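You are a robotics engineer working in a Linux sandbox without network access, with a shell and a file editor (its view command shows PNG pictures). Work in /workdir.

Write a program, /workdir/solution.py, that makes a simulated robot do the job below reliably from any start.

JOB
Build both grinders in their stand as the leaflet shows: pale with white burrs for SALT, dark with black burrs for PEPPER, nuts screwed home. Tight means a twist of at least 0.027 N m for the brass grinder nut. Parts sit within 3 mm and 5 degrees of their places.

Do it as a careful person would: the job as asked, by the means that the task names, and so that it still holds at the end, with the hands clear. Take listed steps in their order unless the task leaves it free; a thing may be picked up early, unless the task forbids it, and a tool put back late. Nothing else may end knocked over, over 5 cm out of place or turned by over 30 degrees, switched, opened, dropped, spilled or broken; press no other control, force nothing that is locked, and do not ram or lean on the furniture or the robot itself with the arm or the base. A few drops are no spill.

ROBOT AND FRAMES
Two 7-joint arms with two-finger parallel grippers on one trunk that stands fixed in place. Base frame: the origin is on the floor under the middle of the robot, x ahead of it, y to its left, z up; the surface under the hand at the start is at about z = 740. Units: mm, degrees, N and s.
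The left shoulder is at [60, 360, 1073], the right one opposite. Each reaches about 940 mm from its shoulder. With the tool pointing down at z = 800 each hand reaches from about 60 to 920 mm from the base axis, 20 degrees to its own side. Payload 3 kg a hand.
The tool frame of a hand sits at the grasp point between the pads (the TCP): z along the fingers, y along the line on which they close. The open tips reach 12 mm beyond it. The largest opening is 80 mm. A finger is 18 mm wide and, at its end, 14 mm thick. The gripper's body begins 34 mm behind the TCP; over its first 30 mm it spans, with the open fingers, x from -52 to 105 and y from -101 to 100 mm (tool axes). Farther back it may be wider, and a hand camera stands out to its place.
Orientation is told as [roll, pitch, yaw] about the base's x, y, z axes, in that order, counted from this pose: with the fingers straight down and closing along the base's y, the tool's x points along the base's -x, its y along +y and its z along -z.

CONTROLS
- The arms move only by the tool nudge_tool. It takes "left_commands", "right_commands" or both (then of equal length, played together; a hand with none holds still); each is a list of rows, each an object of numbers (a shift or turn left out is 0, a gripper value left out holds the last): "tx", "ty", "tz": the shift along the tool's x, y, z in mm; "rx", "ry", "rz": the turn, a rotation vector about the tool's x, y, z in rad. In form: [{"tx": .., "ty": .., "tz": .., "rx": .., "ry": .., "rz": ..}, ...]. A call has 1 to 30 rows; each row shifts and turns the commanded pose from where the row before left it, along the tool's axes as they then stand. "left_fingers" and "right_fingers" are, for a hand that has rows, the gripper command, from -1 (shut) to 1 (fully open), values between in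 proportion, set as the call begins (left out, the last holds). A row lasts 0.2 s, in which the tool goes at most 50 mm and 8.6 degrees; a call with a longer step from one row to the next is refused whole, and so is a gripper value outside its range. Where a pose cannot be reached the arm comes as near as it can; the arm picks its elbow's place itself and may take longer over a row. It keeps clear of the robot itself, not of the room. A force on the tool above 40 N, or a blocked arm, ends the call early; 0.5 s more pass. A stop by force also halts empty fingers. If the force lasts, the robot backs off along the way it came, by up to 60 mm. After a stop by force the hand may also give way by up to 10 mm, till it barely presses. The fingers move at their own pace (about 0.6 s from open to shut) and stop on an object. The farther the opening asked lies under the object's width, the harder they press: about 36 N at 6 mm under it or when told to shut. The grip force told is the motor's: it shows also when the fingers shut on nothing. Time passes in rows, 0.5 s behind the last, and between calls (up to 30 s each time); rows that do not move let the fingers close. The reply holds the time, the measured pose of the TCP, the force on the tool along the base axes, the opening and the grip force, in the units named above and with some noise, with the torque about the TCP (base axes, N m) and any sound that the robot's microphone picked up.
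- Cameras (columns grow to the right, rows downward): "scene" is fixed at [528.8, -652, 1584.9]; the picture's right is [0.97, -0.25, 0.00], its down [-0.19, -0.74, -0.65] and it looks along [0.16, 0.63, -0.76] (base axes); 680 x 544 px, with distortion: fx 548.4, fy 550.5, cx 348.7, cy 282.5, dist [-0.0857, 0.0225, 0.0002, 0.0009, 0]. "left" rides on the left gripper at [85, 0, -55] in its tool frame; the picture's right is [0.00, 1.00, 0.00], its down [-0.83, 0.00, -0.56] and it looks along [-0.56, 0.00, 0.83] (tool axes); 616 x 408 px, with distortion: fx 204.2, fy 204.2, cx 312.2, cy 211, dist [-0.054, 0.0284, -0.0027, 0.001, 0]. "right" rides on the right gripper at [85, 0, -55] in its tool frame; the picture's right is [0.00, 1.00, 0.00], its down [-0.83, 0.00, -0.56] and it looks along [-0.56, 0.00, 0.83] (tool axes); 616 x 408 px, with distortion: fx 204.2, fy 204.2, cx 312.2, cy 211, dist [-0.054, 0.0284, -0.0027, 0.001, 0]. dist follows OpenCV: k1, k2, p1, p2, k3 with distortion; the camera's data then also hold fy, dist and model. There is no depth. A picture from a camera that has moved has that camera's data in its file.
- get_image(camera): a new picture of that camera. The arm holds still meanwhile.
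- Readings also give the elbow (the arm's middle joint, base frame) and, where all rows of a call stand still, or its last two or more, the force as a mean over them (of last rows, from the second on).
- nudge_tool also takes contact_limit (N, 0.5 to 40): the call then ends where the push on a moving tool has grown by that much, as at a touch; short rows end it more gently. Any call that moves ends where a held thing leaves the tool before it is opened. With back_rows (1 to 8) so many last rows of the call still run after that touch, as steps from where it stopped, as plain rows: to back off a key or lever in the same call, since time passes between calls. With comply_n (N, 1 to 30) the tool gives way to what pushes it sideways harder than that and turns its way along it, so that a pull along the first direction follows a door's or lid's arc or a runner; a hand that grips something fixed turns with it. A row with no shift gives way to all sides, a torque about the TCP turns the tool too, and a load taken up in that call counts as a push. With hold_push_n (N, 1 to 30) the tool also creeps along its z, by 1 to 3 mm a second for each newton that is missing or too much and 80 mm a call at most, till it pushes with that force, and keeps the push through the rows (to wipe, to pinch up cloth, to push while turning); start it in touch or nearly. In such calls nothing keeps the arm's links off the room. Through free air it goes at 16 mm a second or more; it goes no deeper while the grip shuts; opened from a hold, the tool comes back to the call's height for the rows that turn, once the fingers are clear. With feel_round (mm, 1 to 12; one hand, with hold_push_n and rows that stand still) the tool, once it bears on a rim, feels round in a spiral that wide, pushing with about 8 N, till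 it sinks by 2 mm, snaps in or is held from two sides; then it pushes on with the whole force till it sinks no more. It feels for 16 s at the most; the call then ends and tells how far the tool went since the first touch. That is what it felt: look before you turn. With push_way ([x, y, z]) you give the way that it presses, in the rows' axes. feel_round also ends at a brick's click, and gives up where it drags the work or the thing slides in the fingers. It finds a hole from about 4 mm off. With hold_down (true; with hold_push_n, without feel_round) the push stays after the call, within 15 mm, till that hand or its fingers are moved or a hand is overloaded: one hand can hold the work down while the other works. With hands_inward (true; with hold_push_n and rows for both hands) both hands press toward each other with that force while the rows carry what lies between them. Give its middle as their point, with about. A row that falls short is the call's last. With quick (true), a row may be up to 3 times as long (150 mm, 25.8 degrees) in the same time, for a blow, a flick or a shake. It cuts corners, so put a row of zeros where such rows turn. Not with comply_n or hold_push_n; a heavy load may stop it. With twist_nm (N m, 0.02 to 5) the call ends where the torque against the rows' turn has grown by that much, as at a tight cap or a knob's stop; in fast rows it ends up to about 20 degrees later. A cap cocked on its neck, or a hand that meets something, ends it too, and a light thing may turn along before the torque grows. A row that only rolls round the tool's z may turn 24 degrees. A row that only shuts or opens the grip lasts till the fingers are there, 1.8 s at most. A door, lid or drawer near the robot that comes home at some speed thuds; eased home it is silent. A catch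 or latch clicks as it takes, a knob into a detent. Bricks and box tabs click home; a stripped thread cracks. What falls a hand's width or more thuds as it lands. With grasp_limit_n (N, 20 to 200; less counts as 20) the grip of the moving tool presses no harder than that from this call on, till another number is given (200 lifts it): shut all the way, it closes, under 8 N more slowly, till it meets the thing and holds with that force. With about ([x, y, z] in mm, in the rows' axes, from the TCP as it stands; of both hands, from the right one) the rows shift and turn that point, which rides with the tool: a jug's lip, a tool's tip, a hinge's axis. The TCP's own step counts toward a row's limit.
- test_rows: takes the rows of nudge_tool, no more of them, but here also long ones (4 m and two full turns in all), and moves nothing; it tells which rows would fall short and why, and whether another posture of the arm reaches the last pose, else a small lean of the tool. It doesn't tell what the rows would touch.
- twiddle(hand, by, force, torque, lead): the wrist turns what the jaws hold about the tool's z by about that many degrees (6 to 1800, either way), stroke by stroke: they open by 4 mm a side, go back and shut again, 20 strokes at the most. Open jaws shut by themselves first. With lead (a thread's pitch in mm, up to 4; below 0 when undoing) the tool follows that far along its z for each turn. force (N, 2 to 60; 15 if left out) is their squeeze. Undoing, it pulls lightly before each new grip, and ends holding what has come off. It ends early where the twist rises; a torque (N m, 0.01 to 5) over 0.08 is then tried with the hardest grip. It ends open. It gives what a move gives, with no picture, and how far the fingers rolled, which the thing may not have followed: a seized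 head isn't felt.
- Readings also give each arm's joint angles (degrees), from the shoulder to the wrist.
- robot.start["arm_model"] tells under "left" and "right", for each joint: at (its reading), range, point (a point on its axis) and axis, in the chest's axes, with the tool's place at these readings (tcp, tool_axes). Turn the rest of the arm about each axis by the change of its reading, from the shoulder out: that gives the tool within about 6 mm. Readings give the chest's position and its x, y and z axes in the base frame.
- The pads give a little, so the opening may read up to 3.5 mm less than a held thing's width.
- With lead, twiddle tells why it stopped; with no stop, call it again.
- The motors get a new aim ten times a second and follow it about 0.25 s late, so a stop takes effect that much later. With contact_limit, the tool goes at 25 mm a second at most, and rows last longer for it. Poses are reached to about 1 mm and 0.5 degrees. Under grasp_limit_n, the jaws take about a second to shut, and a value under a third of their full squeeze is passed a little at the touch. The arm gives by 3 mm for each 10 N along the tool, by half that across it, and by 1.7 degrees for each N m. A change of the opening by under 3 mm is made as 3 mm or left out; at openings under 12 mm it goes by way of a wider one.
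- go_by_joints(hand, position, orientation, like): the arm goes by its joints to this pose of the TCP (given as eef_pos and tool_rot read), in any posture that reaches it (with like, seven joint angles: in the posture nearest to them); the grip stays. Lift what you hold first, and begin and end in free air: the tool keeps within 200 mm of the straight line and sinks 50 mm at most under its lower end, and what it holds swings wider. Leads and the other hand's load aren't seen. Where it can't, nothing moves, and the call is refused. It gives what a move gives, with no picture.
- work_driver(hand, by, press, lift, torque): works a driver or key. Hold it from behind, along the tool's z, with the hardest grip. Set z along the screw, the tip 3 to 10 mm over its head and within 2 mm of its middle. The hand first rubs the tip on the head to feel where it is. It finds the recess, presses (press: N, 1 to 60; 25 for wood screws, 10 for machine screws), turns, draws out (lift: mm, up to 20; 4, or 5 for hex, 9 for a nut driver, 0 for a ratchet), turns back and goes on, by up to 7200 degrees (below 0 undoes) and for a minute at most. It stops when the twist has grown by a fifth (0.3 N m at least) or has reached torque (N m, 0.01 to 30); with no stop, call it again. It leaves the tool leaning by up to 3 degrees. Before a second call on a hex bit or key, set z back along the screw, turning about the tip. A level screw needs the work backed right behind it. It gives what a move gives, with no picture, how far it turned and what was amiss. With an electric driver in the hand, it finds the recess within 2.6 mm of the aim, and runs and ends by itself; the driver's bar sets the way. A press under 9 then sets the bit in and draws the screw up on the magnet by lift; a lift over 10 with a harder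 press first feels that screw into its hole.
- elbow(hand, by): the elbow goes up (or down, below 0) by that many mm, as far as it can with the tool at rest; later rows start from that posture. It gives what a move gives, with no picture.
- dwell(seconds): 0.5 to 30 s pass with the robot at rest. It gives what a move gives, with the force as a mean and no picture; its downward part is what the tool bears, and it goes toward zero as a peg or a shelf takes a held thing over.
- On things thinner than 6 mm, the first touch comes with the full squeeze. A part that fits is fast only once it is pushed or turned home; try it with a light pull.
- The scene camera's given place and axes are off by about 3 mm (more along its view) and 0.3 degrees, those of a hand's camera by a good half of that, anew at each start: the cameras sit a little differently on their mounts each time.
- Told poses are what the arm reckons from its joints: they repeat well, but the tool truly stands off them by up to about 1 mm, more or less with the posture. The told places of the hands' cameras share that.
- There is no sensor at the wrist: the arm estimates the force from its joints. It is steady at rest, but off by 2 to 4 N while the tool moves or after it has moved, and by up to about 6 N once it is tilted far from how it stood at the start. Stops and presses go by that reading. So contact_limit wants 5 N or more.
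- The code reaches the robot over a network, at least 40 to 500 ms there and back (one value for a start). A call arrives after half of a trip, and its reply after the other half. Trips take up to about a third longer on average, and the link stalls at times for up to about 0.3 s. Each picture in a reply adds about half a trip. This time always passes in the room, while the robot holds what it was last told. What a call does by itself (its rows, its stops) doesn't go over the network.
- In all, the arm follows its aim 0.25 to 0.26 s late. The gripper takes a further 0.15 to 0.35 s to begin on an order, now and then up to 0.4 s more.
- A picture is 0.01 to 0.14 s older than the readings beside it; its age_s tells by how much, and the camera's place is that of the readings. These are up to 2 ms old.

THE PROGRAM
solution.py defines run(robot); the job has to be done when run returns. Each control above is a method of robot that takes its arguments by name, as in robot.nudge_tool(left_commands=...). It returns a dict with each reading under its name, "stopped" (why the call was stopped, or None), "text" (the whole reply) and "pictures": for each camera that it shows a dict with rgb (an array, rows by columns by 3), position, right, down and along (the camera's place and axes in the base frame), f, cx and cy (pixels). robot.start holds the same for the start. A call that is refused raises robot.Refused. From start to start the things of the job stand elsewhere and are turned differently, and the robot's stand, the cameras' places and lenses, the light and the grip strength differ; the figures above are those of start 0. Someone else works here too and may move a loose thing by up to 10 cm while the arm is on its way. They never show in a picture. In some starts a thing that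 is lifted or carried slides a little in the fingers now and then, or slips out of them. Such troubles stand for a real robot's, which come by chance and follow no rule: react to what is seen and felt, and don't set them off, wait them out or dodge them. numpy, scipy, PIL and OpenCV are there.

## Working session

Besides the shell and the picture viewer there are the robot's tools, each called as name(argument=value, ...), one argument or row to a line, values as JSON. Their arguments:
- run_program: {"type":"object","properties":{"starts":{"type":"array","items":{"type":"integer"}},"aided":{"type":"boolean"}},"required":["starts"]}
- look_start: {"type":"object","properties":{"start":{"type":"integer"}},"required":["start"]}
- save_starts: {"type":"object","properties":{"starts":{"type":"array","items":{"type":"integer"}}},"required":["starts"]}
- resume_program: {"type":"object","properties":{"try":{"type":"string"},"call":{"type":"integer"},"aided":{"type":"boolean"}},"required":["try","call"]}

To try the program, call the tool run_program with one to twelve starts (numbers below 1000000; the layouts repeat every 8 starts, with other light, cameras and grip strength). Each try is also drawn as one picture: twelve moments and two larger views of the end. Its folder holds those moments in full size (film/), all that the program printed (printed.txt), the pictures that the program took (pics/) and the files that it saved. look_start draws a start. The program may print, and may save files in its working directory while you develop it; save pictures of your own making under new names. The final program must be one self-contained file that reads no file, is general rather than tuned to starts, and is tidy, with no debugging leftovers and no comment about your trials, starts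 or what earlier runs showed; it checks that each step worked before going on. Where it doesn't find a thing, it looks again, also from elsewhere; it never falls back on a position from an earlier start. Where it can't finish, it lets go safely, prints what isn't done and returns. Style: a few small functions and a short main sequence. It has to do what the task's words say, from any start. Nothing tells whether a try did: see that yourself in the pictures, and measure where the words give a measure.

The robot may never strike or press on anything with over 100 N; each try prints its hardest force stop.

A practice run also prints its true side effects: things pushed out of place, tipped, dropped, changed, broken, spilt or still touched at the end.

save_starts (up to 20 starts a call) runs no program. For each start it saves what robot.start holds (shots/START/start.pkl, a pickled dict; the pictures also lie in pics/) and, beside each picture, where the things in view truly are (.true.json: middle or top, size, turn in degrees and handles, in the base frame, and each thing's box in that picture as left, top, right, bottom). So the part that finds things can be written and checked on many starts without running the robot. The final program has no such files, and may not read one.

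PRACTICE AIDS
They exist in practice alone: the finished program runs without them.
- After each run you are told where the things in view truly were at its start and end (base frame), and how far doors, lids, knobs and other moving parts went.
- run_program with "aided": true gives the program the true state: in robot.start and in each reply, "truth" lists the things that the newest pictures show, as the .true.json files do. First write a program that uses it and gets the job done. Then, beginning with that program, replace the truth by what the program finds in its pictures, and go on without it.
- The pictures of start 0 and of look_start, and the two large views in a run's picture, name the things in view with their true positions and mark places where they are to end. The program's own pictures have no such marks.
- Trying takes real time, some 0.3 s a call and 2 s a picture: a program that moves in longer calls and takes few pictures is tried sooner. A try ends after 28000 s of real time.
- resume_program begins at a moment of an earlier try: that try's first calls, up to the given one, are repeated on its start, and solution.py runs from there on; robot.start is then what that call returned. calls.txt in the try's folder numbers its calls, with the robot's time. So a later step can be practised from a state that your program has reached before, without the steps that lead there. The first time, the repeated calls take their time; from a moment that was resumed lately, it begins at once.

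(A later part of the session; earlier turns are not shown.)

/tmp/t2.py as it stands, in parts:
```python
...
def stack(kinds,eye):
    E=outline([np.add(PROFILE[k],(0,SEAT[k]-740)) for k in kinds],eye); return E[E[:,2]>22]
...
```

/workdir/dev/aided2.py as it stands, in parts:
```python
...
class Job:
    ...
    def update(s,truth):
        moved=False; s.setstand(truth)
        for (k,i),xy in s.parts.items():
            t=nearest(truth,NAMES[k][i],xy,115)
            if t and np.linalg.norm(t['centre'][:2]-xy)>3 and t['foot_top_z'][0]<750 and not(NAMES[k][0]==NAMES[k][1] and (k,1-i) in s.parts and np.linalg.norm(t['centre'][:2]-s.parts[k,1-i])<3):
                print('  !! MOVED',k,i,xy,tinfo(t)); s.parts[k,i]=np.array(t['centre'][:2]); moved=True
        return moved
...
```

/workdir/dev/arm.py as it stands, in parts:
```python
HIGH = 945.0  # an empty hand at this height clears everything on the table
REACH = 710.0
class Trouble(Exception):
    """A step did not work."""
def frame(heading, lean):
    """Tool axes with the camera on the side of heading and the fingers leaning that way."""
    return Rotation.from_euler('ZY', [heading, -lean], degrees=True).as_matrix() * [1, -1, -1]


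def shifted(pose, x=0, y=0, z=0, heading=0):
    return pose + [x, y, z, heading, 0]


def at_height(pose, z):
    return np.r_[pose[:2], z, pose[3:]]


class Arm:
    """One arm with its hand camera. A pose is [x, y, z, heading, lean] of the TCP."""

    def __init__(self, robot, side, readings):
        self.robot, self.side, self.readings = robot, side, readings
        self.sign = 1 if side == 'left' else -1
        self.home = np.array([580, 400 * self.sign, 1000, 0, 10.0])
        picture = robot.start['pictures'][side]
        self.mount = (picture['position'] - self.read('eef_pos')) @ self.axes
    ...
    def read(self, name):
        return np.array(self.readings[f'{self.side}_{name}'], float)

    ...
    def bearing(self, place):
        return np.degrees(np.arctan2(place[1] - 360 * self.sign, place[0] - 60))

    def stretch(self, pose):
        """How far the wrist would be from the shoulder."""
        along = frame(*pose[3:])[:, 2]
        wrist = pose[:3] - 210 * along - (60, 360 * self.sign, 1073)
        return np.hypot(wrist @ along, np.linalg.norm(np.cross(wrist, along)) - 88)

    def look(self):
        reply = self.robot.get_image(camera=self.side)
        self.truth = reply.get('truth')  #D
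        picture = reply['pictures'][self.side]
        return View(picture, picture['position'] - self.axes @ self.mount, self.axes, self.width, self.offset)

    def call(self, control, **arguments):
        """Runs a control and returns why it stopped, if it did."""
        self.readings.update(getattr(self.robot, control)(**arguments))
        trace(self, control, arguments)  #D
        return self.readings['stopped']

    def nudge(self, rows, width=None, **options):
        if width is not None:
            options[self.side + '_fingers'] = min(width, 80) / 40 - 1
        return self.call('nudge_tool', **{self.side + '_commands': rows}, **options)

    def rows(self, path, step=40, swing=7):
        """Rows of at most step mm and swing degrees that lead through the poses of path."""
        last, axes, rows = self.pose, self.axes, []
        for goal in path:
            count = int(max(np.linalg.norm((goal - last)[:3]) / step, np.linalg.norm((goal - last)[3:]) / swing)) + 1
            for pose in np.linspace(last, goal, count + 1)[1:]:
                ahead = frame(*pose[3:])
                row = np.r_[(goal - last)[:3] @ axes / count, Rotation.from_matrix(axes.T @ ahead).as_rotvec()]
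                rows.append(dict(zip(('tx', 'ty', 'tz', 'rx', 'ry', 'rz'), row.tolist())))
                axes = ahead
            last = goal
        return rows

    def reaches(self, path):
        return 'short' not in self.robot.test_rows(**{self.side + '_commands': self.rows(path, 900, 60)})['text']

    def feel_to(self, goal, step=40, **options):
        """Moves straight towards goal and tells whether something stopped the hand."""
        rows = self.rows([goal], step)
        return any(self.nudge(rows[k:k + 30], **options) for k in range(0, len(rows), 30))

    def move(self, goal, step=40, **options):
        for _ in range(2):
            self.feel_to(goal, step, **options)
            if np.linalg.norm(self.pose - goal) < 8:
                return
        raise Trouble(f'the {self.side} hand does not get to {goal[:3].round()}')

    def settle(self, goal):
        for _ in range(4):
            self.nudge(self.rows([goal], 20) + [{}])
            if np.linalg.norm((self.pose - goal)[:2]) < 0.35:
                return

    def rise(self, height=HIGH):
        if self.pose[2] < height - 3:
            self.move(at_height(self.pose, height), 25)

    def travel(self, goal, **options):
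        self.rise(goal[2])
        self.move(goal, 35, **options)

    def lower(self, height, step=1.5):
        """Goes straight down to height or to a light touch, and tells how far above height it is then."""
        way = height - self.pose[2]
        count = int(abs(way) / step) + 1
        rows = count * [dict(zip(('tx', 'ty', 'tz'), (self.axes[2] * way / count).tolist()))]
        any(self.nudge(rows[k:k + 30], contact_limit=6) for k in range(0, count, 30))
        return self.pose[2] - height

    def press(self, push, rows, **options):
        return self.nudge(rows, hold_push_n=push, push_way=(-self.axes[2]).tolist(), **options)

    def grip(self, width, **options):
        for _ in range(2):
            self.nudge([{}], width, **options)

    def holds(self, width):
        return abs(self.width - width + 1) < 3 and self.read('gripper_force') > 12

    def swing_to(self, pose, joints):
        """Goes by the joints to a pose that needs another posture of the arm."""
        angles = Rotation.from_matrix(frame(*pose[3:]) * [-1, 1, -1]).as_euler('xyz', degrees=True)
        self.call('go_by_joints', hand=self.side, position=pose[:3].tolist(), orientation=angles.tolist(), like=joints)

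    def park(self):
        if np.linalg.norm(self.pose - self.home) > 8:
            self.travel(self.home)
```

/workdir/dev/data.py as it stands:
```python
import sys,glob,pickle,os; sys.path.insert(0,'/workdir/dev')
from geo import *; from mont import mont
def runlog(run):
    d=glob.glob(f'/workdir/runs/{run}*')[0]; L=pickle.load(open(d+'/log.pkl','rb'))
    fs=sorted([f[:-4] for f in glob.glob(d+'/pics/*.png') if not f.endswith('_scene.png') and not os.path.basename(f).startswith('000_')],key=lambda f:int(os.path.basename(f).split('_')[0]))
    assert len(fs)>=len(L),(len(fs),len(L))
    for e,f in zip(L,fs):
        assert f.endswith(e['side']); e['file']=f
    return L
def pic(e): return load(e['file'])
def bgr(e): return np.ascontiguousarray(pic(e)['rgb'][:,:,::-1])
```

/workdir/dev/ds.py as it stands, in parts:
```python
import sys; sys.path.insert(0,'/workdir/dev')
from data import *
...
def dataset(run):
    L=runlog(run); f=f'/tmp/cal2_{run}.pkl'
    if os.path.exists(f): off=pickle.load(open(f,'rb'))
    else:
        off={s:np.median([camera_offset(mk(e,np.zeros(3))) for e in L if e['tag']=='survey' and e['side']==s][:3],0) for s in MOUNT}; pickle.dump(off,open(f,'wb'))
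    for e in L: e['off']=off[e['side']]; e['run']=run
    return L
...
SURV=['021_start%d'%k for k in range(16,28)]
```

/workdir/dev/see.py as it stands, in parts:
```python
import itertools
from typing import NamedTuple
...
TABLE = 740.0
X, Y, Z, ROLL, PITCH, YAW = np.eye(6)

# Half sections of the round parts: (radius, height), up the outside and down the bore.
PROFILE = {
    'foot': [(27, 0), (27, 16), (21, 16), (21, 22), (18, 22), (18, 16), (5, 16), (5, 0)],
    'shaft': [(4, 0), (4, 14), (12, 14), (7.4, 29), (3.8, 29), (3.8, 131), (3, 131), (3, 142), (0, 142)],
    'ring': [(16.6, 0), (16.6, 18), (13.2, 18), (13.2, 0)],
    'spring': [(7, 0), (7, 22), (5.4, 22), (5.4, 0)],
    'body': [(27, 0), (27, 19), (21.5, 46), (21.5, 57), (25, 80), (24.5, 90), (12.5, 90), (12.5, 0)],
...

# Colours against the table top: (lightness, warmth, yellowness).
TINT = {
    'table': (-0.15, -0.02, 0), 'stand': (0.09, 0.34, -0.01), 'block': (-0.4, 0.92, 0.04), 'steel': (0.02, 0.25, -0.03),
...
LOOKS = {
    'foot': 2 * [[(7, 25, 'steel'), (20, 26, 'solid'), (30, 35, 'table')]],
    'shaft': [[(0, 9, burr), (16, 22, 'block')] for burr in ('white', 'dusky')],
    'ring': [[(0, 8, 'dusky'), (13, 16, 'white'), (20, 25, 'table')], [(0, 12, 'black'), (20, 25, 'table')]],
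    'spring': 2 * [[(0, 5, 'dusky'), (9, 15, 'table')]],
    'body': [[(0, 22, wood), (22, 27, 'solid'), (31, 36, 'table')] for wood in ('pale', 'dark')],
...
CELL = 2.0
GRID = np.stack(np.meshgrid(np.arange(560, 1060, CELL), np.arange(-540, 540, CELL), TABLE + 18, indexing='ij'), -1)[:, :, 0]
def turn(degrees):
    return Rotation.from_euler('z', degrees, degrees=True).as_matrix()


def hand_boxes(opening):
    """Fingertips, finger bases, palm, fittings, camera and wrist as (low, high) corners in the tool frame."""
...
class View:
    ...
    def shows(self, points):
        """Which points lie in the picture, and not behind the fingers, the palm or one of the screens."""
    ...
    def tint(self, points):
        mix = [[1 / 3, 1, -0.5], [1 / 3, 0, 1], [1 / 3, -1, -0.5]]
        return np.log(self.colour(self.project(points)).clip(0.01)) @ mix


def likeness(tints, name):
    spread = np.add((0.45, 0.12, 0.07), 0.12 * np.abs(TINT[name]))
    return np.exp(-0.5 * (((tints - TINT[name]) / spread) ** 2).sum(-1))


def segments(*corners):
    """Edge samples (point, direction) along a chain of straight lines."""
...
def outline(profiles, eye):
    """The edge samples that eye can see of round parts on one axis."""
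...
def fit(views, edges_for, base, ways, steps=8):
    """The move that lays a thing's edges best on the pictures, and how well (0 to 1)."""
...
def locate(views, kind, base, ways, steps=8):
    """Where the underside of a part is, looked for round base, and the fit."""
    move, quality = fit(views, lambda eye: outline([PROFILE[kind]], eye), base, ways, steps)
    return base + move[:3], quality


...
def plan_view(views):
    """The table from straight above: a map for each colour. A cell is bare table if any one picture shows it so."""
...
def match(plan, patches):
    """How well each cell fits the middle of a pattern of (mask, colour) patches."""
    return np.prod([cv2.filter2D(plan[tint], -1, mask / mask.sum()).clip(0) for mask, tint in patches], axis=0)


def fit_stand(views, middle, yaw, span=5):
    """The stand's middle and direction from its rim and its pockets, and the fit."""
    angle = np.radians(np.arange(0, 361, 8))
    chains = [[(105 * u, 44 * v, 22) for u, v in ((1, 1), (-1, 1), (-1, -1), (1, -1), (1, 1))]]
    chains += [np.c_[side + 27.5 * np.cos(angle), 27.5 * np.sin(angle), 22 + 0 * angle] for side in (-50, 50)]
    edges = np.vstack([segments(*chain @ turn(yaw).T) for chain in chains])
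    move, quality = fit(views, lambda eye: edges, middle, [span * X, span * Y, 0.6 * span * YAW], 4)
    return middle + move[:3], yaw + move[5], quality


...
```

```bash
cd /workdir; python - <<'E'
s=open('dev/see.py').read()
old=s[s.index('def fit_stand('):]
s=s.replace(old,'''def stack_edges(kinds, eye):
    """The edge samples of a pocket of the stand with these parts in their places."""
    edges = outline([POCKET] + [np.add(PROFILE[kind], (0, PARTS[kind].seat - TABLE)) for kind in kinds], eye)
    return edges[np.hypot(edges[:, 0], edges[:, 1]) < 30]


def fit_stand(views, middle, yaw, built):
    """The stand's middle and direction, from its rim and from what is built in its pockets, and the fit."""
    rim = segments(*[turn(yaw) @ (105 * u, 44 * v, 22) for u, v in ((1, 1), (-1, 1), (-1, -1), (1, -1), (1, 1))])
    pockets = POCKETS @ turn(yaw).T

    def edges_for(eye):
        return np.vstack([rim] + [stack_edges(kinds, eye - at) + np.r_[at, 0, 0, 0] for kinds, at in zip(built, pockets)])

    move, quality = fit(views, edges_for, middle, [6 * X, 6 * Y, 3 * YAW], 4)
    return middle + move[:3], yaw + move[5], quality


def find_stand(views, plan, built):
    """The stand's middle, the direction from its SALT pocket (white dot) to its PEPPER pocket, and the fit."""
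    cells = np.stack(np.mgrid[-64:65, -64:65], -1) * CELL
    found = []
    for yaw in range(0, 180, 4):
        u, v = np.moveaxis(abs(cells @ turn(yaw)[:2, :2]), -1, 0)
        beyond = np.maximum(u - 105, v - 44)
        score = match(plan, [((beyond < -2) & (np.hypot(u - 50, v) > 31), 'stand'), (abs(beyond - 7) < 4, 'table')])
        found.append((score.max(), yaw, score.argmax()))
    _, yaw, cell = max(found)
    middle, yaw, _ = fit_stand(views, np.r_[GRID.reshape(-1, 3)[cell, :2], TABLE], yaw, [[], []])

    def marks(yaw):
        dots = middle + np.array([[(-92, -31, 22), (92, -31, 22)]]) @ turn(yaw).T
        return np.median([view.tint(dots)[0, :, 0] @ [1, -1] for view in views if view.shows(dots).all()] or 0)

    return fit_stand(views, middle, max((yaw, yaw - 180), key=marks), built)


def sightings(views, plan, kind, i):
    """The likeliest places of a loose part, as (merit, place of its underside)."""
    radius = np.hypot(*np.mgrid[-22:23, -22:23]) * CELL
    score = match(plan, [((radius >= inner) & (radius <= outer), tint) for inner, outer, tint in LOOKS[kind][i]])
    for _ in range(4):
        cell = np.unravel_index(score.argmax(), score.shape)
        near = sorted(views, key=lambda view: np.linalg.norm(view.eye - GRID[cell]))[:4]
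        base, quality = locate(near, kind, np.r_[GRID[cell][:2], TABLE + 7 * (kind == 'shaft')], [7 * X, 7 * Y], 5)
        if quality > 0.38 and score[cell] > 0.14:
            yield quality * score[cell], base
        score[np.linalg.norm(GRID - GRID[cell], axis=-1) < 25] = 0


def gone(view, kind, base):
    """Whether the picture plainly shows bare table where a part stood."""
    radius, height = max(PROFILE[kind])
    points = base + [turn(angle) @ (0.7 * radius, 0, height) for angle in range(0, 360, 15)]
    ray = base - view.eye
    plain = np.hypot(*ray[:2]) < -ray[2] and view.shows(points).all()
    return plain and (likeness(view.tint(points[None]), 'table') > 0.4).mean() > 0.65
''')
s=s.replace('''# Half sections of the round parts''','''
class Part(NamedTuple):
    """How a part is handled. The heights are those of its underside."""
    width: float  # where it is gripped
    tips: float  # how far above its underside the fingertips are
    entry: float  # where it meets what it goes onto
    stop: float  # how far down a straight push takes it
    seat: float  # where it ends
    leans: tuple  # least, best and greatest lean of the hand


PARTS = {
    'foot': Part(54, 9.5, 762, 754, 754, (0, 10, 30)),
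    'shaft': Part(6, 104, 770, 759, 759, (0, 25, 45)),
    'ring': Part(34, 3.5, 902, 862, 770, (0, 20, 40)),
    'spring': Part(14, 4.5, 902, 860, 785, (0, 20, 40)),
    'body': Part(50, 70, 776, 770, 770, (45, 45, 45)),
    'crown': Part(52, 9, 902, 890, 853, (0, 15, 40)),
    'nut': Part(20, 3.5, 902, 897.5, 897.5, (0, 15, 40)),
}

# Half sections of the round parts''')
s=s.replace('''
# Colours against''','''POCKET = [(39, 0), (39, 22), (27.5, 22), (27.5, 14), (0, 14), (0, 0)]
POCKETS = np.array([(-50, 0, 0), (50, 0, 0)])

# Colours against''')
open('dev/see.py','w').write(s)

s=open('dev/arm.py').read()
s=s.replace('''    def press(self''','''    def roll_to(self, pose, roll):
        """Spins the open hand back to pose, rolled about the fingers by roll degrees."""
        axes = frame(*pose[3:]) @ turn(roll)
        angle = Rotation.from_matrix(self.axes.T @ axes).as_rotvec(degrees=True)[2]
        count = int(abs(angle) / 20) + 1
        spun = self.axes @ turn(angle)
        self.nudge(count * [{'rz': np.radians(angle) / count}] + [row((pose - self.pose)[:3], spun, axes)])

    def press(self''')
old=s[s.index("                ahead = frame(*pose[3:])"):s.index("            last = goal")]
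s=s.replace(old,'''                rows.append(row((goal - last)[:3] / count, axes, frame(*pose[3:])))
                axes = frame(*pose[3:])
''')
s=s.replace('''class Arm:''','''def row(shift, axes, ahead):
    """The row that shifts a tool with these axes by shift (base frame) and turns it to the axes ahead."""
    values = np.r_[shift @ axes, Rotation.from_matrix(axes.T @ ahead).as_rotvec()]
    return dict(zip(('tx', 'ty', 'tz', 'rx', 'ry', 'rz'), values.tolist()))


class Arm:''')
s=s.replace('''        rows = count * [dict(zip(('tx', 'ty', 'tz'), (self.axes[2] * way / count).tolist()))]
        any(self.nudge(rows[k:k + 30], contact_limit=6) for k in range(0, count, 30))
''','''        self.play(count * [row(Z[:3] * way / count, self.axes, self.axes)], contact_limit=7)
''')
old=s[s.index("    def feel_to("):s.index("    def settle(")]
s=s.replace(old,'''    def move(self, goal, step=40, **options):
        for _ in range(2):
            self.play(self.rows([goal], step) + [{}], **options)
            if np.linalg.norm(self.pose - goal) < 6:
                return
        raise Trouble(f'the {self.side} hand does not get to {goal[:3].round()}')

''')
s=s.replace('''    def rows(self''','''    def play(self, rows, **options):
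        for first in range(0, len(rows), 30):
            if self.nudge(rows[first:first + 30], **options):
                return

    def rows(self''')
s=s.replace("self.nudge(self.rows([goal], 20) + [{}])","self.move(goal, 20)")
open('dev/arm.py','w').write(s)
E
cat > dev/job.py <<'E'


NAMES = ('SALT', 'PEPPER')
SURVEY = ((610, 110), (725, 110), (830, 110), (840, 340), (725, 340), (610, 340))


def size(kind):
    """Radius and height of a part."""
    return np.max(PROFILE[kind], axis=0)


def gaps(points, obstacles):
    """How far each point is from the nearest of the upright cylinders (x, y, radius, top)."""
    beside = np.hypot(points[:, :1] - obstacles[:, 0], points[:, 1:2] - obstacles[:, 1]) - obstacles[:, 2]
    return np.maximum(beside, points[:, 2:3] - obstacles[:, 3]).min(1, initial=np.inf)


class Bench:
    """The arms and what is known of the table: the stand, what is built in it, the loose parts and the clutter."""

    def __init__(self, robot):
        readings = dict(robot.start)
        self.arms = [Arm(robot, side, readings) for side in ('left', 'right')]
        self.built, self.tight = [[], []], [False, False]
        self.middle, self.yaw, self.loose, self.clutter = None, None, {}, None

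    def pocket(self, i):
        return self.middle + turn(self.yaw) @ POCKETS[i]

    def arms_for(self, place):
        """Both arms, first the one on this side of the stand."""
        return self.arms if place[1] > self.middle[1] else self.arms[::-1]

    def make_room_for(self, arm):
        for other in self.arms:
            if other is not arm:
                other.park()

    def survey(self):
        """Looks the table over with both hand cameras, and again from elsewhere if something is missing."""
        wanted = [(kind, i) for kind in PARTS for i in (0, 1) if kind not in self.built[i]]
        views = []
        for x, y, z in ((0, 0, 0), (-50, -50, 15), (-25, 60, 30)):
            for arm in self.arms:
                self.make_room_for(arm)
                for spot in SURVEY:
                    arm.travel(np.array([spot[0] + x, (spot[1] + y) * arm.sign, 950 + z, 0, 22]), width=80)
                    views.append(arm.look())
                    note('survey', arm)  #D
            plan = plan_view(views)
            self.middle, self.yaw, quality = find_stand(views, plan, self.built)
            self.sort_out([(*found, key) for key in wanted for found in sightings(views, plan, *key)])
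            self.mark_clutter(plan)
            note_survey(self, quality, wanted)  #D
            if quality > 0.35 and len(self.loose) == len(wanted):
                return
        if quality <= 0.35:
            raise Trouble('the stand is not in sight')

    def sort_out(self, found):
        """Gives each part the best of its sightings that no other thing has taken."""
        self.loose = {}
        for _, base, key in sorted(found, key=lambda sighting: -sighting[0]):
            if key not in self.loose and gaps(base[None], self.obstacles())[0] > size(key[0])[0] - 4:
                self.loose[key] = base
        for kind in ('foot', 'spring', 'nut'):
            if (kind, 0) in self.loose and (kind, 1) in self.loose:
                pair = self.loose[kind, 0], self.loose[kind, 1]
                self.loose[kind, 0], self.loose[kind, 1] = sorted(pair, key=lambda base: base @ turn(self.yaw)[:, 0])

    def mark_clutter(self, plan):
        """Whatever else covers the table is an obstacle, taken to be as tall as it is wide."""
        depth = CELL * cv2.distanceTransform(np.uint8(plan['solid']), cv2.DIST_L2, 3)[::5, ::5].ravel()
        cells = GRID[::5, ::5].reshape(-1, 3) * [1, 1, 0]
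        other = (depth > 3) & (gaps(cells, self.obstacles()) > 10)
        self.clutter = np.c_[cells[:, :2], 8 + 0 * depth, TABLE + depth.clip(22)][other]

    def obstacles(self, but_part=None, but_pocket=None):
        """The parts and the stand as upright cylinders (x, y, radius, top)."""
        things = [(kind, base) for (kind, i), base in self.loose.items() if (kind, i) != but_part]
        for i in {0, 1} - {but_pocket}:
            things += [(kind, np.r_[self.pocket(i)[:2], PARTS[kind].seat]) for kind in self.built[i]]
        found = [(*base[:2], size(kind)[0], base[2] + size(kind)[1]) for kind, base in things]
        if but_pocket is None:
            slab = itertools.product(np.linspace(-97, 97, 15), np.linspace(-36, 36, 6), [0])
            found += [(*(self.middle + turn(self.yaw) @ cell)[:2], 10, TABLE + 22) for cell in slab]
        return np.reshape(found, (-1, 4))

    def axis(self, view, i):
        """Where grinder i stands, measured in this picture."""
        middle, yaw, quality = fit_stand([view], self.middle, self.yaw, self.built)
        note_stand(self, middle, yaw, quality)  #D
        if quality < 0.3:
            raise Trouble('the stand is not where it was')
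        self.middle, self.yaw = middle, yaw
        if not self.built[i]:
            return self.pocket(i)
        move, quality = fit([view], lambda eye: stack_edges(self.built[i], eye), self.pocket(i), [2 * X, 2 * Y], 4)
        say('     stack', move[:2], round(quality, 2))  #D
        return self.pocket(i) + move[:3] * (quality > 0.35)


def hand_points(opening):
    points = []
    for low, high in hand_boxes(opening):
        step = 8 + abs(high[2]) / 8
        points += itertools.product(*[np.linspace(a, b, int((b - a) / step) + 2) for a, b in zip(low, high)])
    return np.array(points)


def grip_height(kind, lean):
    """How far above a part's underside the TCP is."""
    return PARTS[kind].tips + 12 * np.cos(np.radians(lean)) + 9 * np.sin(np.radians(lean))


def carry_height(kind, lean):
    return max(HIGH, 915 + grip_height(kind, lean))


def roomy_poses(arm, kind, base, lean, obstacles, extras):
    """The three poses at a part with the most room for the hand, as (merit, pose); extras(pose) must be in reach too."""
    hand, found = hand_points(PARTS[kind].width + 16), []
    obstacles = obstacles[np.linalg.norm(obstacles[:, :2] - base[:2], axis=1) < 260]
    for angle in range(-20, 200, 10):
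        pose = np.r_[base[:2], base[2] + grip_height(kind, lean), arm.bearing(base) + arm.sign * angle, lean]
        points = hand @ frame(*pose[3:]).T + pose[:3]
        if points[:, 2].min() > TABLE + 2 and max(map(arm.stretch, [pose, *extras(pose)])) < REACH:
            room = gaps(points[points[:, 2] < 930], obstacles).min(initial=15)
            if room > 0:
                found.append((room - abs(angle) / 50, pose))
    return sorted(found, key=lambda option: -option[0])[:3]


def plan_carry(bench, kind, i):
    """An arm with a pose to take the part in and a pose to put it in its place."""
    part, base = PARTS[kind], bench.loose[kind, i]
    seat = np.r_[bench.pocket(i)[:2], part.seat if kind == 'crown' else part.stop]
    round_part, round_seat = np.vstack([bench.obstacles(but_part=(kind, i)), bench.clutter]), bench.obstacles((kind, i), i)
    for arm in bench.arms_for(base):
        def above(pose):
            return [at_height(pose, carry_height(kind, pose[4]))]

        def onto(pose):
            return above(pose) + [shifted(pose, z=37, heading=angle * arm.sign) for angle in (-38, 50) if kind == 'crown']

        options = []
        for lean in range(part.leans[0], part.leans[2] + 1, 5):
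            takes = roomy_poses(arm, kind, base, lean, round_part, above)
            puts = roomy_poses(arm, kind, seat, lean, round_seat, onto)
            for (a, take), (b, put) in itertools.product(takes, puts):
                options.append((min(a, b) + (a + b) / 10 - abs(lean - part.leans[1]) / 12, take, put))
        bench.make_room_for(arm)
        for merit, take, put in sorted(options, key=lambda option: -option[0])[:60]:
            if arm.reaches([*above(take), take, *above(take), *onto(put), put]):
                say(f'PLAN {kind} {i} {arm.side} merit {merit:.0f}', take, put)  #D
                return arm, take, put
    raise Trouble(f'no hand gets at the {kind} for {NAMES[i]}')


class Carry:
    """One part on its way from the table to its place in grinder i."""

    def __init__(self, bench, kind, i):
        self.bench, self.kind, self.i, self.part = bench, kind, i, PARTS[kind]
        self.arm, self.take, self.put = plan_carry(bench, kind, i)
        self.high = carry_height(kind, self.take[4])
        self.hold = np.array([0, 0, -grip_height(kind, self.take[4])])  # from the TCP to the part's underside

    def hand_at(self, pose, base):
        """The pose with this heading and lean that has the part's underside at base."""
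        return np.r_[base - turn(pose[3]) @ self.hold, pose[3:]]

    def sight(self, base, span):
        """Where the part stands, after checking that neither it nor a neighbour has been moved."""
        view = self.arm.look()
        base, quality = locate([view], self.kind, base, [span * X, span * Y])
        note('hover' if span > 4 else 'low', self.arm, self, base, quality)  #D
        if quality < 0.3 or any(gone(view, kind, place) for (kind, _), place in self.bench.loose.items()):
            raise Trouble('a part has been moved')
        return base

    def watch(self, tag):
        """Measures how the part sits in the fingers, and returns the picture with the part screened off."""
        view, heading = self.arm.look(), turn(self.arm.pose[3])
        expected = view.tcp + heading @ self.hold
        base, quality = locate([view], self.kind, expected, [1.5 * X, 1.5 * Y], 3)
        slid, better = locate([view], self.kind, expected, [np.r_[8 * heading[:, 0], 0, 0, 0], 12 * Z])
        note(tag, self.arm, self, base, quality, slid, better)  #D
        if better > quality + 0.06:
            base, quality = slid, better
        if quality < 0.25 or not self.arm.holds(self.part.width):
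            raise Trouble(f'the {self.kind} is not held well')
        self.hold = (base - view.tcp) @ heading
        radius, height = size(self.kind)
        view.screens = [(base - (radius, radius, 0), base + (radius, radius, height))]
        return view

    def pick(self):
        arm, clear = self.arm, size(self.kind)[1] - self.part.tips + 8
        arm.travel(at_height(self.take, HIGH), width=self.part.width + 16)
        base = self.sight(self.bench.loose[self.kind, self.i], 7)
        arm.move(shifted(self.hand_at(self.take, base), z=clear), 25)
        base = self.sight(base, 3)
        self.take = self.hand_at(self.take, base)
        arm.settle(shifted(self.take, z=clear - 4))
        if arm.lower(self.take[2], 4) > 3:
            raise Trouble(f'the fingers do not get round the {self.kind}')
        arm.grip(0)
        self.hold[2] = base[2] - arm.pose[2]
        self.watch('gripped')
        self.take = arm.pose
        arm.move(shifted(self.take, z=20), 5)
        arm.rise(self.high)

    def line_up(self):
        """Brings the part just over what it goes onto, and returns the hand's pose there."""
        arm, entry = self.arm, self.part.entry
        arm.travel(at_height(shifted(self.put, *turn(self.put[3])[:2, 0] * -75), self.high))
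        axis = self.bench.axis(self.watch('target'), self.i)
        arm.move(at_height(self.hand_at(self.put, axis), self.high))
        arm.move(self.hand_at(self.put, np.r_[axis[:2], entry + 7]), 20)
        view = self.watch('entry')
        if entry < 800:
            axis = self.bench.axis(view, self.i)
        note_axis(self, axis)  #D
        return self.hand_at(self.put, np.r_[axis[:2], entry + 3])

    def push(self, height):
        """Lowers the part, and tells whether its underside got down to height."""
        miss = self.arm.lower(height - 4 - self.hold[2]) - 4
        say('     push', round(miss, 1), self.arm.pose, self.arm.read('contact_force'))  #D
        return miss < 2

    def insert(self, above):
        """Lowers the part onto the grinder; where it lands on a rim, it tries a little to each side."""
        for reach, angle in [(0, 0)] + [(1, angle) for angle in range(0, 360, 60)] + [(2, angle) for angle in range(30, 390, 45)]:
            self.arm.settle(shifted(above, *turn(angle)[:2, 0] * reach))
            if self.push(self.part.stop):
                return
            self.arm.move(at_height(self.arm.pose, above[2]), 10)
        raise Trouble(f'the {self.kind} does not go in')

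    def key_on(self):
        """Turns the crown to and fro on the shaft until it drops over the square, and lowers it."""
        arm, middle = self.arm, np.r_[self.arm.pose[:3], self.put[3:]]
        for angle in 3 * (25, 50, 25, 0, -19, -38, -19, 0):
            if arm.pose[2] + self.hold[2] < self.part.stop - 3.5:
                break
            arm.press(5, arm.rows([shifted(at_height(middle, arm.pose[2]), heading=angle * arm.sign)], swing=4))
            say('     key', angle, arm.pose)  #D
        arm.move(at_height(middle, arm.pose[2]))
        if not self.push(self.part.seat):
            raise Trouble('the crown does not go onto the square')

    def let_go(self):
        self.arm.grip(self.part.width + 14)
        self.arm.rise()

    def place(self):
        self.insert(self.line_up())
        if self.kind == 'crown':
            self.key_on()
        self.let_go()
        del self.bench.loose[self.kind, self.i]
        self.bench.built[self.i].append(self.kind)
        self.confirm()

    def confirm(self):
        """Looks whether the part is in its place."""
        view = self.arm.look()
        axis = self.bench.axis(view, self.i)
        base, quality = locate([view], self.kind, np.r_[axis[:2], self.part.seat], [2 * X, 2 * Y], 4)
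        note('check', self.arm, self, base, quality)  #D

    def give_up(self):
        """Sets the part down where it stood, if the hand still has it, and clears the hand."""
        arm = self.arm
        if arm.read('gripper_force') > 12 and arm.width > 3:
            if np.linalg.norm(arm.pose - self.take) > 3:
                arm.travel(at_height(self.take, self.high))
                arm.move(shifted(self.take, z=25), 20)
                arm.settle(shifted(self.take, z=20))
                arm.lower(self.take[2] - 3)
        self.let_go()


def fit_part(bench, kind, i):
    """Puts one part in its place; after a mishap it looks the table over and starts anew."""
    for _ in range(5):
        if (kind, i) not in bench.loose:
            raise Trouble(f'the {kind} for {NAMES[i]} is not in sight')
        carry = Carry(bench, kind, i)
        try:
            carry.pick()
            return carry.place()
        except Trouble as trouble:
            print(f'{NAMES[i]} {kind}: {trouble}')
            say('!! TROUBLE', trouble)  #D
            carry.give_up()
            bench.survey()
            if kind in bench.built[i]:
                return
    raise Trouble(f'the {kind} for {NAMES[i]} could not be fitted')


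@contextlib.contextmanager
def crown_held(arm, axis, heading):
    """Holds the crown from the side, with the fingers pointing along heading, so that the shaft cannot turn."""
    pose = np.r_[axis[:2], 872, heading + 180 * arm.sign, -84]
    along = np.r_[frame(*pose[3:])[:, 2], 0, 0]
    before = pose - 98 * along
    arm.grip(78)
    arm.swing_to(shifted(before, z=60), [95, 90, -75, 80, -40, 40, 95])
    try:
        arm.move(before)
        arm.settle(pose - 43 * along)
        arm.move(pose - 8 * along, 6, contact_limit=7)
        arm.grip(0, grasp_limit_n=20)
        say('     holds', arm.pose, arm.width, arm.read('gripper_force'))  #D
        if not arm.holds(PARTS['crown'].width):
            raise Trouble('the crown is not held')
        yield
    finally:
        arm.grip(78, grasp_limit_n=200)
        arm.move(before, 15)
        arm.move(shifted(before, z=60))
        arm.swing_to(arm.home, [0, 0, 0, 125, 0, 45, -180])


def turn_nut(arm, pose):
    """Turns the nut stroke by stroke, and tells whether it came tight. A leaning hand makes short strokes."""
    stroke = 150 if pose[4] < 4 else 50
    stops = 0
    for _ in range(3600 // stroke):
        arm.roll_to(pose, -stroke / 2 - arm.sign * (stroke - 50) / 2)
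        stopped = arm.call('twiddle', hand=arm.side, by=stroke, lead=0.8, torque=0.07)
        note_nut(arm, _, stopped)  #D
        stops = stops + 1 if stopped and 'twist' in stopped else 0
        if stops == 2:
            break
    arm.roll_to(pose, 0)
    return stops == 2


def screw_home(bench, i):
    """One hand holds the crown while the other screws the nut down."""
    arm, helper = bench.arms_for(bench.pocket(i))
    bench.make_room_for(arm)
    poses = [np.r_[bench.pocket(i)[:2], 911, arm.bearing(bench.pocket(i)), lean] for lean in range(25)]
    pose = next((pose for pose in poses if arm.stretch(pose) < REACH + 2), poses[-1])
    arm.travel(at_height(shifted(pose, *turn(pose[3])[:2, 0] * -40), HIGH), width=34)
    pose[:2] = bench.axis(arm.look(), i)[:2]
    note('nutaxis', arm)  #D
    arm.settle(at_height(pose, HIGH))
    arm.lower(pose[2], 3)
    across = bench.yaw + 180 * i
    with crown_held(helper, pose[:3], pose[3] + (offset := (across - pose[3] + 180) % 360 - 180) - np.clip(offset, -90, 90)):
        base, quality = locate([arm.look()], 'nut', np.r_[pose[:2], PARTS['nut'].seat], [3 * X, 3 * Y])
        note('nut', arm, None, base, quality)  #D
        say('     centre', base[:2] - pose[:2])  #D
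        if quality > 0.35:
            pose[:2] = base[:2]
        bench.tight[i] = turn_nut(arm, pose)
    arm.rise()
    arm.look()  #D
    note('done', arm)  #D
    if not bench.tight[i]:
        raise Trouble(f'the nut for {NAMES[i]} does not come tight')


def build(bench):
    bench.survey()
    for kind in PARTS:
        for i in (1, 0) if kind == 'body' else (0, 1):
            fit_part(bench, kind, i)
            if kind == 'nut':
                screw_home(bench, i)


def run(robot):
    bench = Bench(robot)
    try:
        build(bench)
    except (Trouble, robot.Refused) as trouble:
        print('Stopped:', trouble)
    for arm in bench.arms:
        arm.park()
    for name, built, tight in zip(NAMES, bench.built, bench.tight):
        missing = [f'{kind} not fitted' for kind in PARTS if kind not in built] + ['nut not tight'] * (not tight)
        print(f'{name}:', ', '.join(missing) or 'built')
E
cat > dev/tail.py <<'E'


import pickle
np.set_printoptions(precision=1, suppress=True, linewidth=200)
LOG = []; CLOCK = [0]
TRUE = {'foot':['grinder foot']*2,'shaft':['white burr shaft','black burr shaft'],'ring':['white burr ring','black burr ring'],'spring':['grinder spring']*2,'body':['pale grinder body','dark grinder body'],'crown':['pale grinder crown','dark grinder crown'],'nut':['brass grinder nut']*2}
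SEEN = []
def say(*a):
    with open('dev.txt', 'a') as f: print(f'{CLOCK[0]:.0f}', *a, file=f)
def trace(arm, c, a):
    r = arm.readings; CLOCK[0] = r['t']
    if r['stopped'] and not ('contact_limit' in a and 'as much as was asked' in r['stopped']) and c != 'twiddle': say('     !! stop', c, r['stopped'][:150])
    for l in r['text'].split('\n'):
        if 'sound' in l.lower() or 'heard' in l.lower(): say('     !! sound', l[:120])
def truly(truth, name, near):
    c = [t for t in truth or [] if t['name'] == name]
    return min(c, key=lambda t: np.linalg.norm(np.subtract(t['centre'][:2], near[:2]))) if c else None
def note(tag, arm, carry=None, base=None, q=None, slid=None, better=None):
    e = dict(tag=tag, side=arm.side, truth=arm.truth, pose=arm.pose, axes=arm.axes, width=arm.width, t=CLOCK[0], base=base, q=q, slid=slid, better=better)
    if carry: e.update(kind=carry.kind, i=carry.i, hold=carry.hold.copy())
    LOG.append(e); pickle.dump(LOG, open('log.pkl', 'wb')); SEEN[:] = arm.truth or []
    if base is None: return
    t = truly(arm.truth, TRUE[carry.kind if carry else 'nut'][carry.i if carry else 0], base)
    s = f'   {tag} q {q:.2f} w {arm.width}'
    if slid is not None: s += f' slid {slid - base} q {better:.2f}' + ' !! SLID' * bool(better > q + 0.06)
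    if t:
        err = base - np.r_[t['centre'][:2], t['foot_top_z'][0]]
        s += f" err {err} tilt {t['tilt']}" + ' !! OFF' * bool(np.linalg.norm(err) > 3.5 or t['tilt'] > 2)
    say(s)
def note_survey(bench, q, wanted):
    T = [t for e in LOG[-12:] for t in e['truth'] or []]
    errs = {k: round(float(np.linalg.norm(np.subtract(t['centre'][:2], b[:2]))), 1) for k, b in bench.loose.items() if (t := truly(T, TRUE[k[0]][k[1]], b))}
    say('SURVEY stand', bench.middle, round(bench.yaw, 1), round(q, 2), 'max err', max(errs.values(), default=0), 'clutter', len(bench.clutter), *[f'!! MISSING {k}' for k in wanted if k not in bench.loose], *[f'!! WRONG {k} {v}' for k, v in errs.items() if v > 5])
def note_stand(bench, middle, yaw, q):
    say('     stand', (middle - bench.middle)[:2], round(yaw - bench.yaw, 1), round(q, 2))
def note_axis(carry, axis):
    t = truly(SEEN, 'grinder foot', axis)
    if t and carry.kind != 'foot': say('     axis-foot', axis[:2] - t['centre'][:2])
def note_nut(arm, k, stopped):
    r = arm.readings; s = ''
    if (k % 8 == 0 or stopped) and arm.truth:
        arm.look(); note('turn', arm); n = truly(SEEN, 'brass grinder nut', arm.pose)
        c = min([t for t in SEEN if 'crown' in t['name']], key=lambda t: np.linalg.norm(np.subtract(t['centre'][:2], arm.pose[:2])), default=None)
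        s = f"nut {n and (n['centre'], n['yaw'], n['tilt'], n['foot_top_z'])} crown {c and (c['centre'], c['yaw'], c['tilt'])}"
    if s or stopped: say('     twiddle', k, r.get('fingers rolled'), stopped and stopped[:40], arm.pose[:3], s)
E
cat > dev/build.sh <<'E'
cd /workdir
cat dev/see.py dev/arm.py dev/job.py dev/tail.py > solution.py
E
sed -i 's/^import itertools/import contextlib\nimport itertools/' dev/see.py; sh dev/build.sh; python -c "import solution"; python -m pyflakes solution.py 2>&1 | head
```

```text
python3.13: No module named pyflakes
```

```bash
cd /workdir; python - <<'E'
s=open('dev/job.py').read()
s=s.replace("found = [(*base[:2], size(kind)[0], base[2] + size(kind)[1]) for kind, base in things]","found = [(*base[:2], radius, base[2] + height) for kind, base in things for radius, height in PROFILE[kind]]")
open('dev/job.py','w').write(s)
E
sh dev/build.sh; cat > /tmp/t4.py <<'E'
import sys,time; sys.path.insert(0,'/workdir/dev'); sys.path.insert(0,'/workdir')
from ds import *
import solution as S
S.say=lambda *a:None
class A(S.Arm):
    def __init__(s,side): s.side=side; s.sign=1 if side=='left' else -1
    def reaches(s,p): return True
    def park(s): pass
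for run in SURV[int(sys.argv[1]):8:2]:
    L=dataset(run); V=[view(e) for e in L]; t0=time.time()
    b=S.Bench.__new__(S.Bench); b.arms=[A('left'),A('right')]; b.built=[[],[]]
    wanted=[(k,i) for k in S.PARTS for i in (0,1)]
    plan=S.plan_view(V); b.middle,b.yaw,q=S.find_stand(V,plan,b.built)
    b.sort_out([(*f,key) for key in wanted for f in S.sightings(V,plan,*key)]); b.mark_clutter(plan)
    T=[t for e in L for t in e['truth']]
    err=max(np.linalg.norm(np.subtract(S.truly(T,S.TRUE[k][i],p)['centre'][:2],p[:2])) for (k,i),p in b.loose.items())
    print(run,b.middle.round(),round(b.yaw),round(q,2),len(b.loose),round(err,1),len(b.clutter),'%.0fs'%(time.time()-t0)); t0=time.time(); out=[]
    for k in S.PARTS:
        for i in ((1,0) if k=='body' else (0,1)):
            try:
                arm,take,put=S.plan_carry(b,k,i); H=S.hand_points(S.PARTS[k].width+16)
                c=[S.gaps(H@S.frame(*p[3:]).T+p[:3],o).min() for p,o in ((take,np.vstack([b.obstacles((k,i)),b.clutter])),(put,b.obstacles((k,i),i)))]
                out.append(f"{k[:2]}{i}{arm.side[0]} L{take[4]:.0f} {(take[3]-arm.bearing(take))*arm.sign:.0f}/{(put[3]-arm.bearing(put))*arm.sign:.0f} c{min(c[0],15):.0f}/{min(c[1],15):.0f}")
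            except S.Trouble as e: out.append('!!'+str(e))
            del b.loose[k,i]; b.built[i].append(k)
    print('   ',' | '.join(out),'%.0fs'%(time.time()-t0))
E
(python /tmp/t4.py 0 > /tmp/o0.txt 2>&1 & python /tmp/t4.py 1 > /tmp/o1.txt 2>&1; wait); cat /tmp/o0.txt /tmp/o1.txt
```

```text
021_start16 [774. -30. 740.] -74 0.46 14 1.8 643 4s
    fo0l L10 0/0 c15/15 | fo1r L10 -0/-10 c15/15 | sh0r L25 -20/-0 c15/15 | sh1r L25 -0/-10 c15/15 | ri0l L20 0/0 c15/15 | ri1r L15 -0/-10 c15/15 | sp0l L25 70/0 c9/15 | sp1r L10 70/-20 c15/15 | bo1l L45 0/60 c15/15 | bo0l L45 0/0 c15/15 | cr0l L15 0/0 c15/15 | cr1r L15 -0/-20 c15/15 | nu0l L15 0/0 c15/15 | nu1r L15 -0/-0 c15/15 5s
021_start18 [769.  -2. 740.] -118 0.53 14 1.3 556 4s
    fo0l L10 0/0 c15/15 | fo1r L10 -0/-0 c15/15 | sh0r L25 -10/-0 c15/15 | sh1r L25 -0/-0 c15/15 | ri0l L20 0/-20 c15/15 | ri1r L20 -10/-0 c15/15 | sp0l L10 100/30 c15/15 | sp1r L0 -20/-0 c14/15 | bo1l L45 20/10 c15/15 | bo0l L45 0/-10 c15/15 | cr0l L15 0/30 c15/15 | cr1r L15 -0/-0 c15/15 | nu0l L15 0/0 c15/15 | nu1r L15 -0/-0 c15/15 5s
021_start20 [796. -42. 740.] -113 0.49 14 2.9 553 4s
    fo0l L15 30/0 c15/15 | fo1r L10 30/-0 c15/15 | sh0r L25 -10/-0 c15/15 | sh1r L25 -0/-0 c15/15 | ri0l L15 0/-10 c15/15 | ri1r L20 110/-0 c14/15 | sp0l L20 0/-10 c15/15 | sp1r L20 -0/-0 c15/15 | bo1l L45 0/20 c15/15 | bo0l L45 0/-10 c15/15 | cr0l L20 0/-10 c15/15 | cr1r L15 -0/-0 c15/15 | nu0l L15 0/0 c15/15 | nu1r L15 -0/-0 c15/15 5s
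021_start22 [801. -46. 740.] -96 0.54 14 1.5 590 4s
    fo0l L15 50/0 c15/15 | fo1l L30 0/-10 c15/15 | sh0r L25 -10/-0 c15/15 | sh1r L25 -0/-0 c15/15 | ri0l L15 0/0 c15/15 | ri1r L10 20/-0 c15/15 | sp0l L10 20/0 c11/15 | sp1r L5 -0/-0 c15/15 | bo1l L45 0/40 c15/15 | bo0l L45 0/0 c15/15 | cr0l L15 0/0 c15/15 | cr1r L15 -0/-0 c15/15 | nu0l L15 0/0 c15/15 | nu1r L15 -0/-0 c15/15 5s
021_start17 [759.   0. 740.] -119 0.51 14 2.3 629 4s
    fo0l L10 0/0 c15/15 | fo1r L10 -0/-0 c15/15 | sh0r L25 -10/-0 c15/15 | sh1r L25 -0/-0 c15/15 | ri0l L20 0/-20 c15/15 | ri1r L20 20/-0 c15/15 | sp0l L15 80/-20 c13/15 | sp1r L20 -0/-0 c15/15 | bo1l L45 10/10 c15/15 | bo0l L45 0/-20 c15/15 | cr0l L15 0/30 c15/15 | cr1r L15 -0/-0 c15/15 | nu0l L15 0/0 c15/15 | nu1r L15 -0/-0 c15/15 6s
021_start19 [751.  -5. 740.] -72 0.51 14 1.7 604 4s
    fo0l L10 0/0 c15/15 | fo1r L10 -0/-10 c15/15 | sh0r L25 -10/-0 c15/15 | sh1r L25 -0/-10 c15/15 | ri0l L20 0/0 c15/15 | ri1r L20 -10/-10 c15/15 | sp0l L20 0/0 c15/15 | sp1r L20 -0/-10 c15/15 | bo1l L45 0/60 c15/15 | bo0l L45 0/0 c15/15 | cr0l L15 0/0 c15/15 | cr1r L15 -0/-20 c15/15 | nu0l L15 0/0 c15/15 | nu1r L15 -0/-0 c15/15 5s
021_start21 [751.  -7. 740.] -69 0.53 14 1.4 653 4s
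    fo0l L10 -10/0 c15/15 | fo1r L10 -0/-10 c15/15 | sh0r L25 -0/-0 c15/15 | sh1r L25 -0/-10 c15/15 | ri0l L15 0/0 c15/15 | ri1r L20 -20/-10 c15/15 | sp0l L10 30/0 c15/15 | sp1r L20 10/-10 c15/15 | bo1l L45 20/60 c15/15 | bo0l L45 0/0 c15/15 | cr0l L15 10/0 c15/15 | cr1r L15 -0/-20 c15/15 | nu0l L15 0/0 c15/15 | nu1r L15 -0/-0 c15/15 6s
021_start23 [790. -45. 740.] -77 0.54 14 1.3 588 4s
    fo0l L10 0/0 c15/15 | fo1r L10 20/-10 c15/15 | sh0r L25 40/-0 c15/15 | sh1r L25 -0/-10 c15/15 | ri0l L20 0/0 c15/15 | ri1r L20 -0/-10 c15/15 | sp0l L20 50/0 c10/15 | sp1r L10 100/-20 c15/15 | bo1l L45 40/50 c15/15 | bo0l L45 0/0 c15/15 | cr0l L15 0/0 c15/15 | cr1r L15 -0/-20 c15/15 | nu0l L15 0/0 c15/15 | nu1r L15 -0/-0 c15/15 5s
```

```bash
cd /workdir; python - <<'E'
s=open('dev/job.py').read()
s=s.replace('''            return above(pose) + [shifted(pose, z=37, heading=angle * arm.sign) for angle in (-38, 50) if kind == 'crown']
''','''            return above(pose) + [swept(arm, shifted(pose, z=37), angle) for angle in (min(SWEEP), max(SWEEP)) if kind == 'crown']
''')
s=s.replace('''def roomy_poses(''','''def swept(arm, pose, angle):
    """The pose with its heading angle degrees outward of the line from the shoulder."""
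    return np.r_[pose[:3], arm.bearing(pose) + arm.sign * angle, pose[4]]


def roomy_poses(''')
s=s.replace("pose = np.r_[base[:2], base[2] + grip_height(kind, lean), arm.bearing(base) + arm.sign * angle, lean]","pose = swept(arm, np.r_[base[:2], base[2] + grip_height(kind, lean), 0, lean], angle)")
s=s.replace("for angle in 3 * (25, 50, 25, 0, -19, -38, -19, 0):","for angle in 3 * SWEEP:")
s=s.replace("arm.rows([shifted(at_height(middle, arm.pose[2]), heading=angle * arm.sign)], swing=4)","arm.rows([swept(arm, at_height(middle, arm.pose[2]), angle)], swing=4)")
s=s.replace("SURVEY = (","SWEEP = (25, 50, 25, 0, -19, -38, -19, 0)\nSURVEY = (")
open('dev/job.py','w').write(s)
E
sh dev/build.sh; python -c "import solution"
```

```text
(no output)
```

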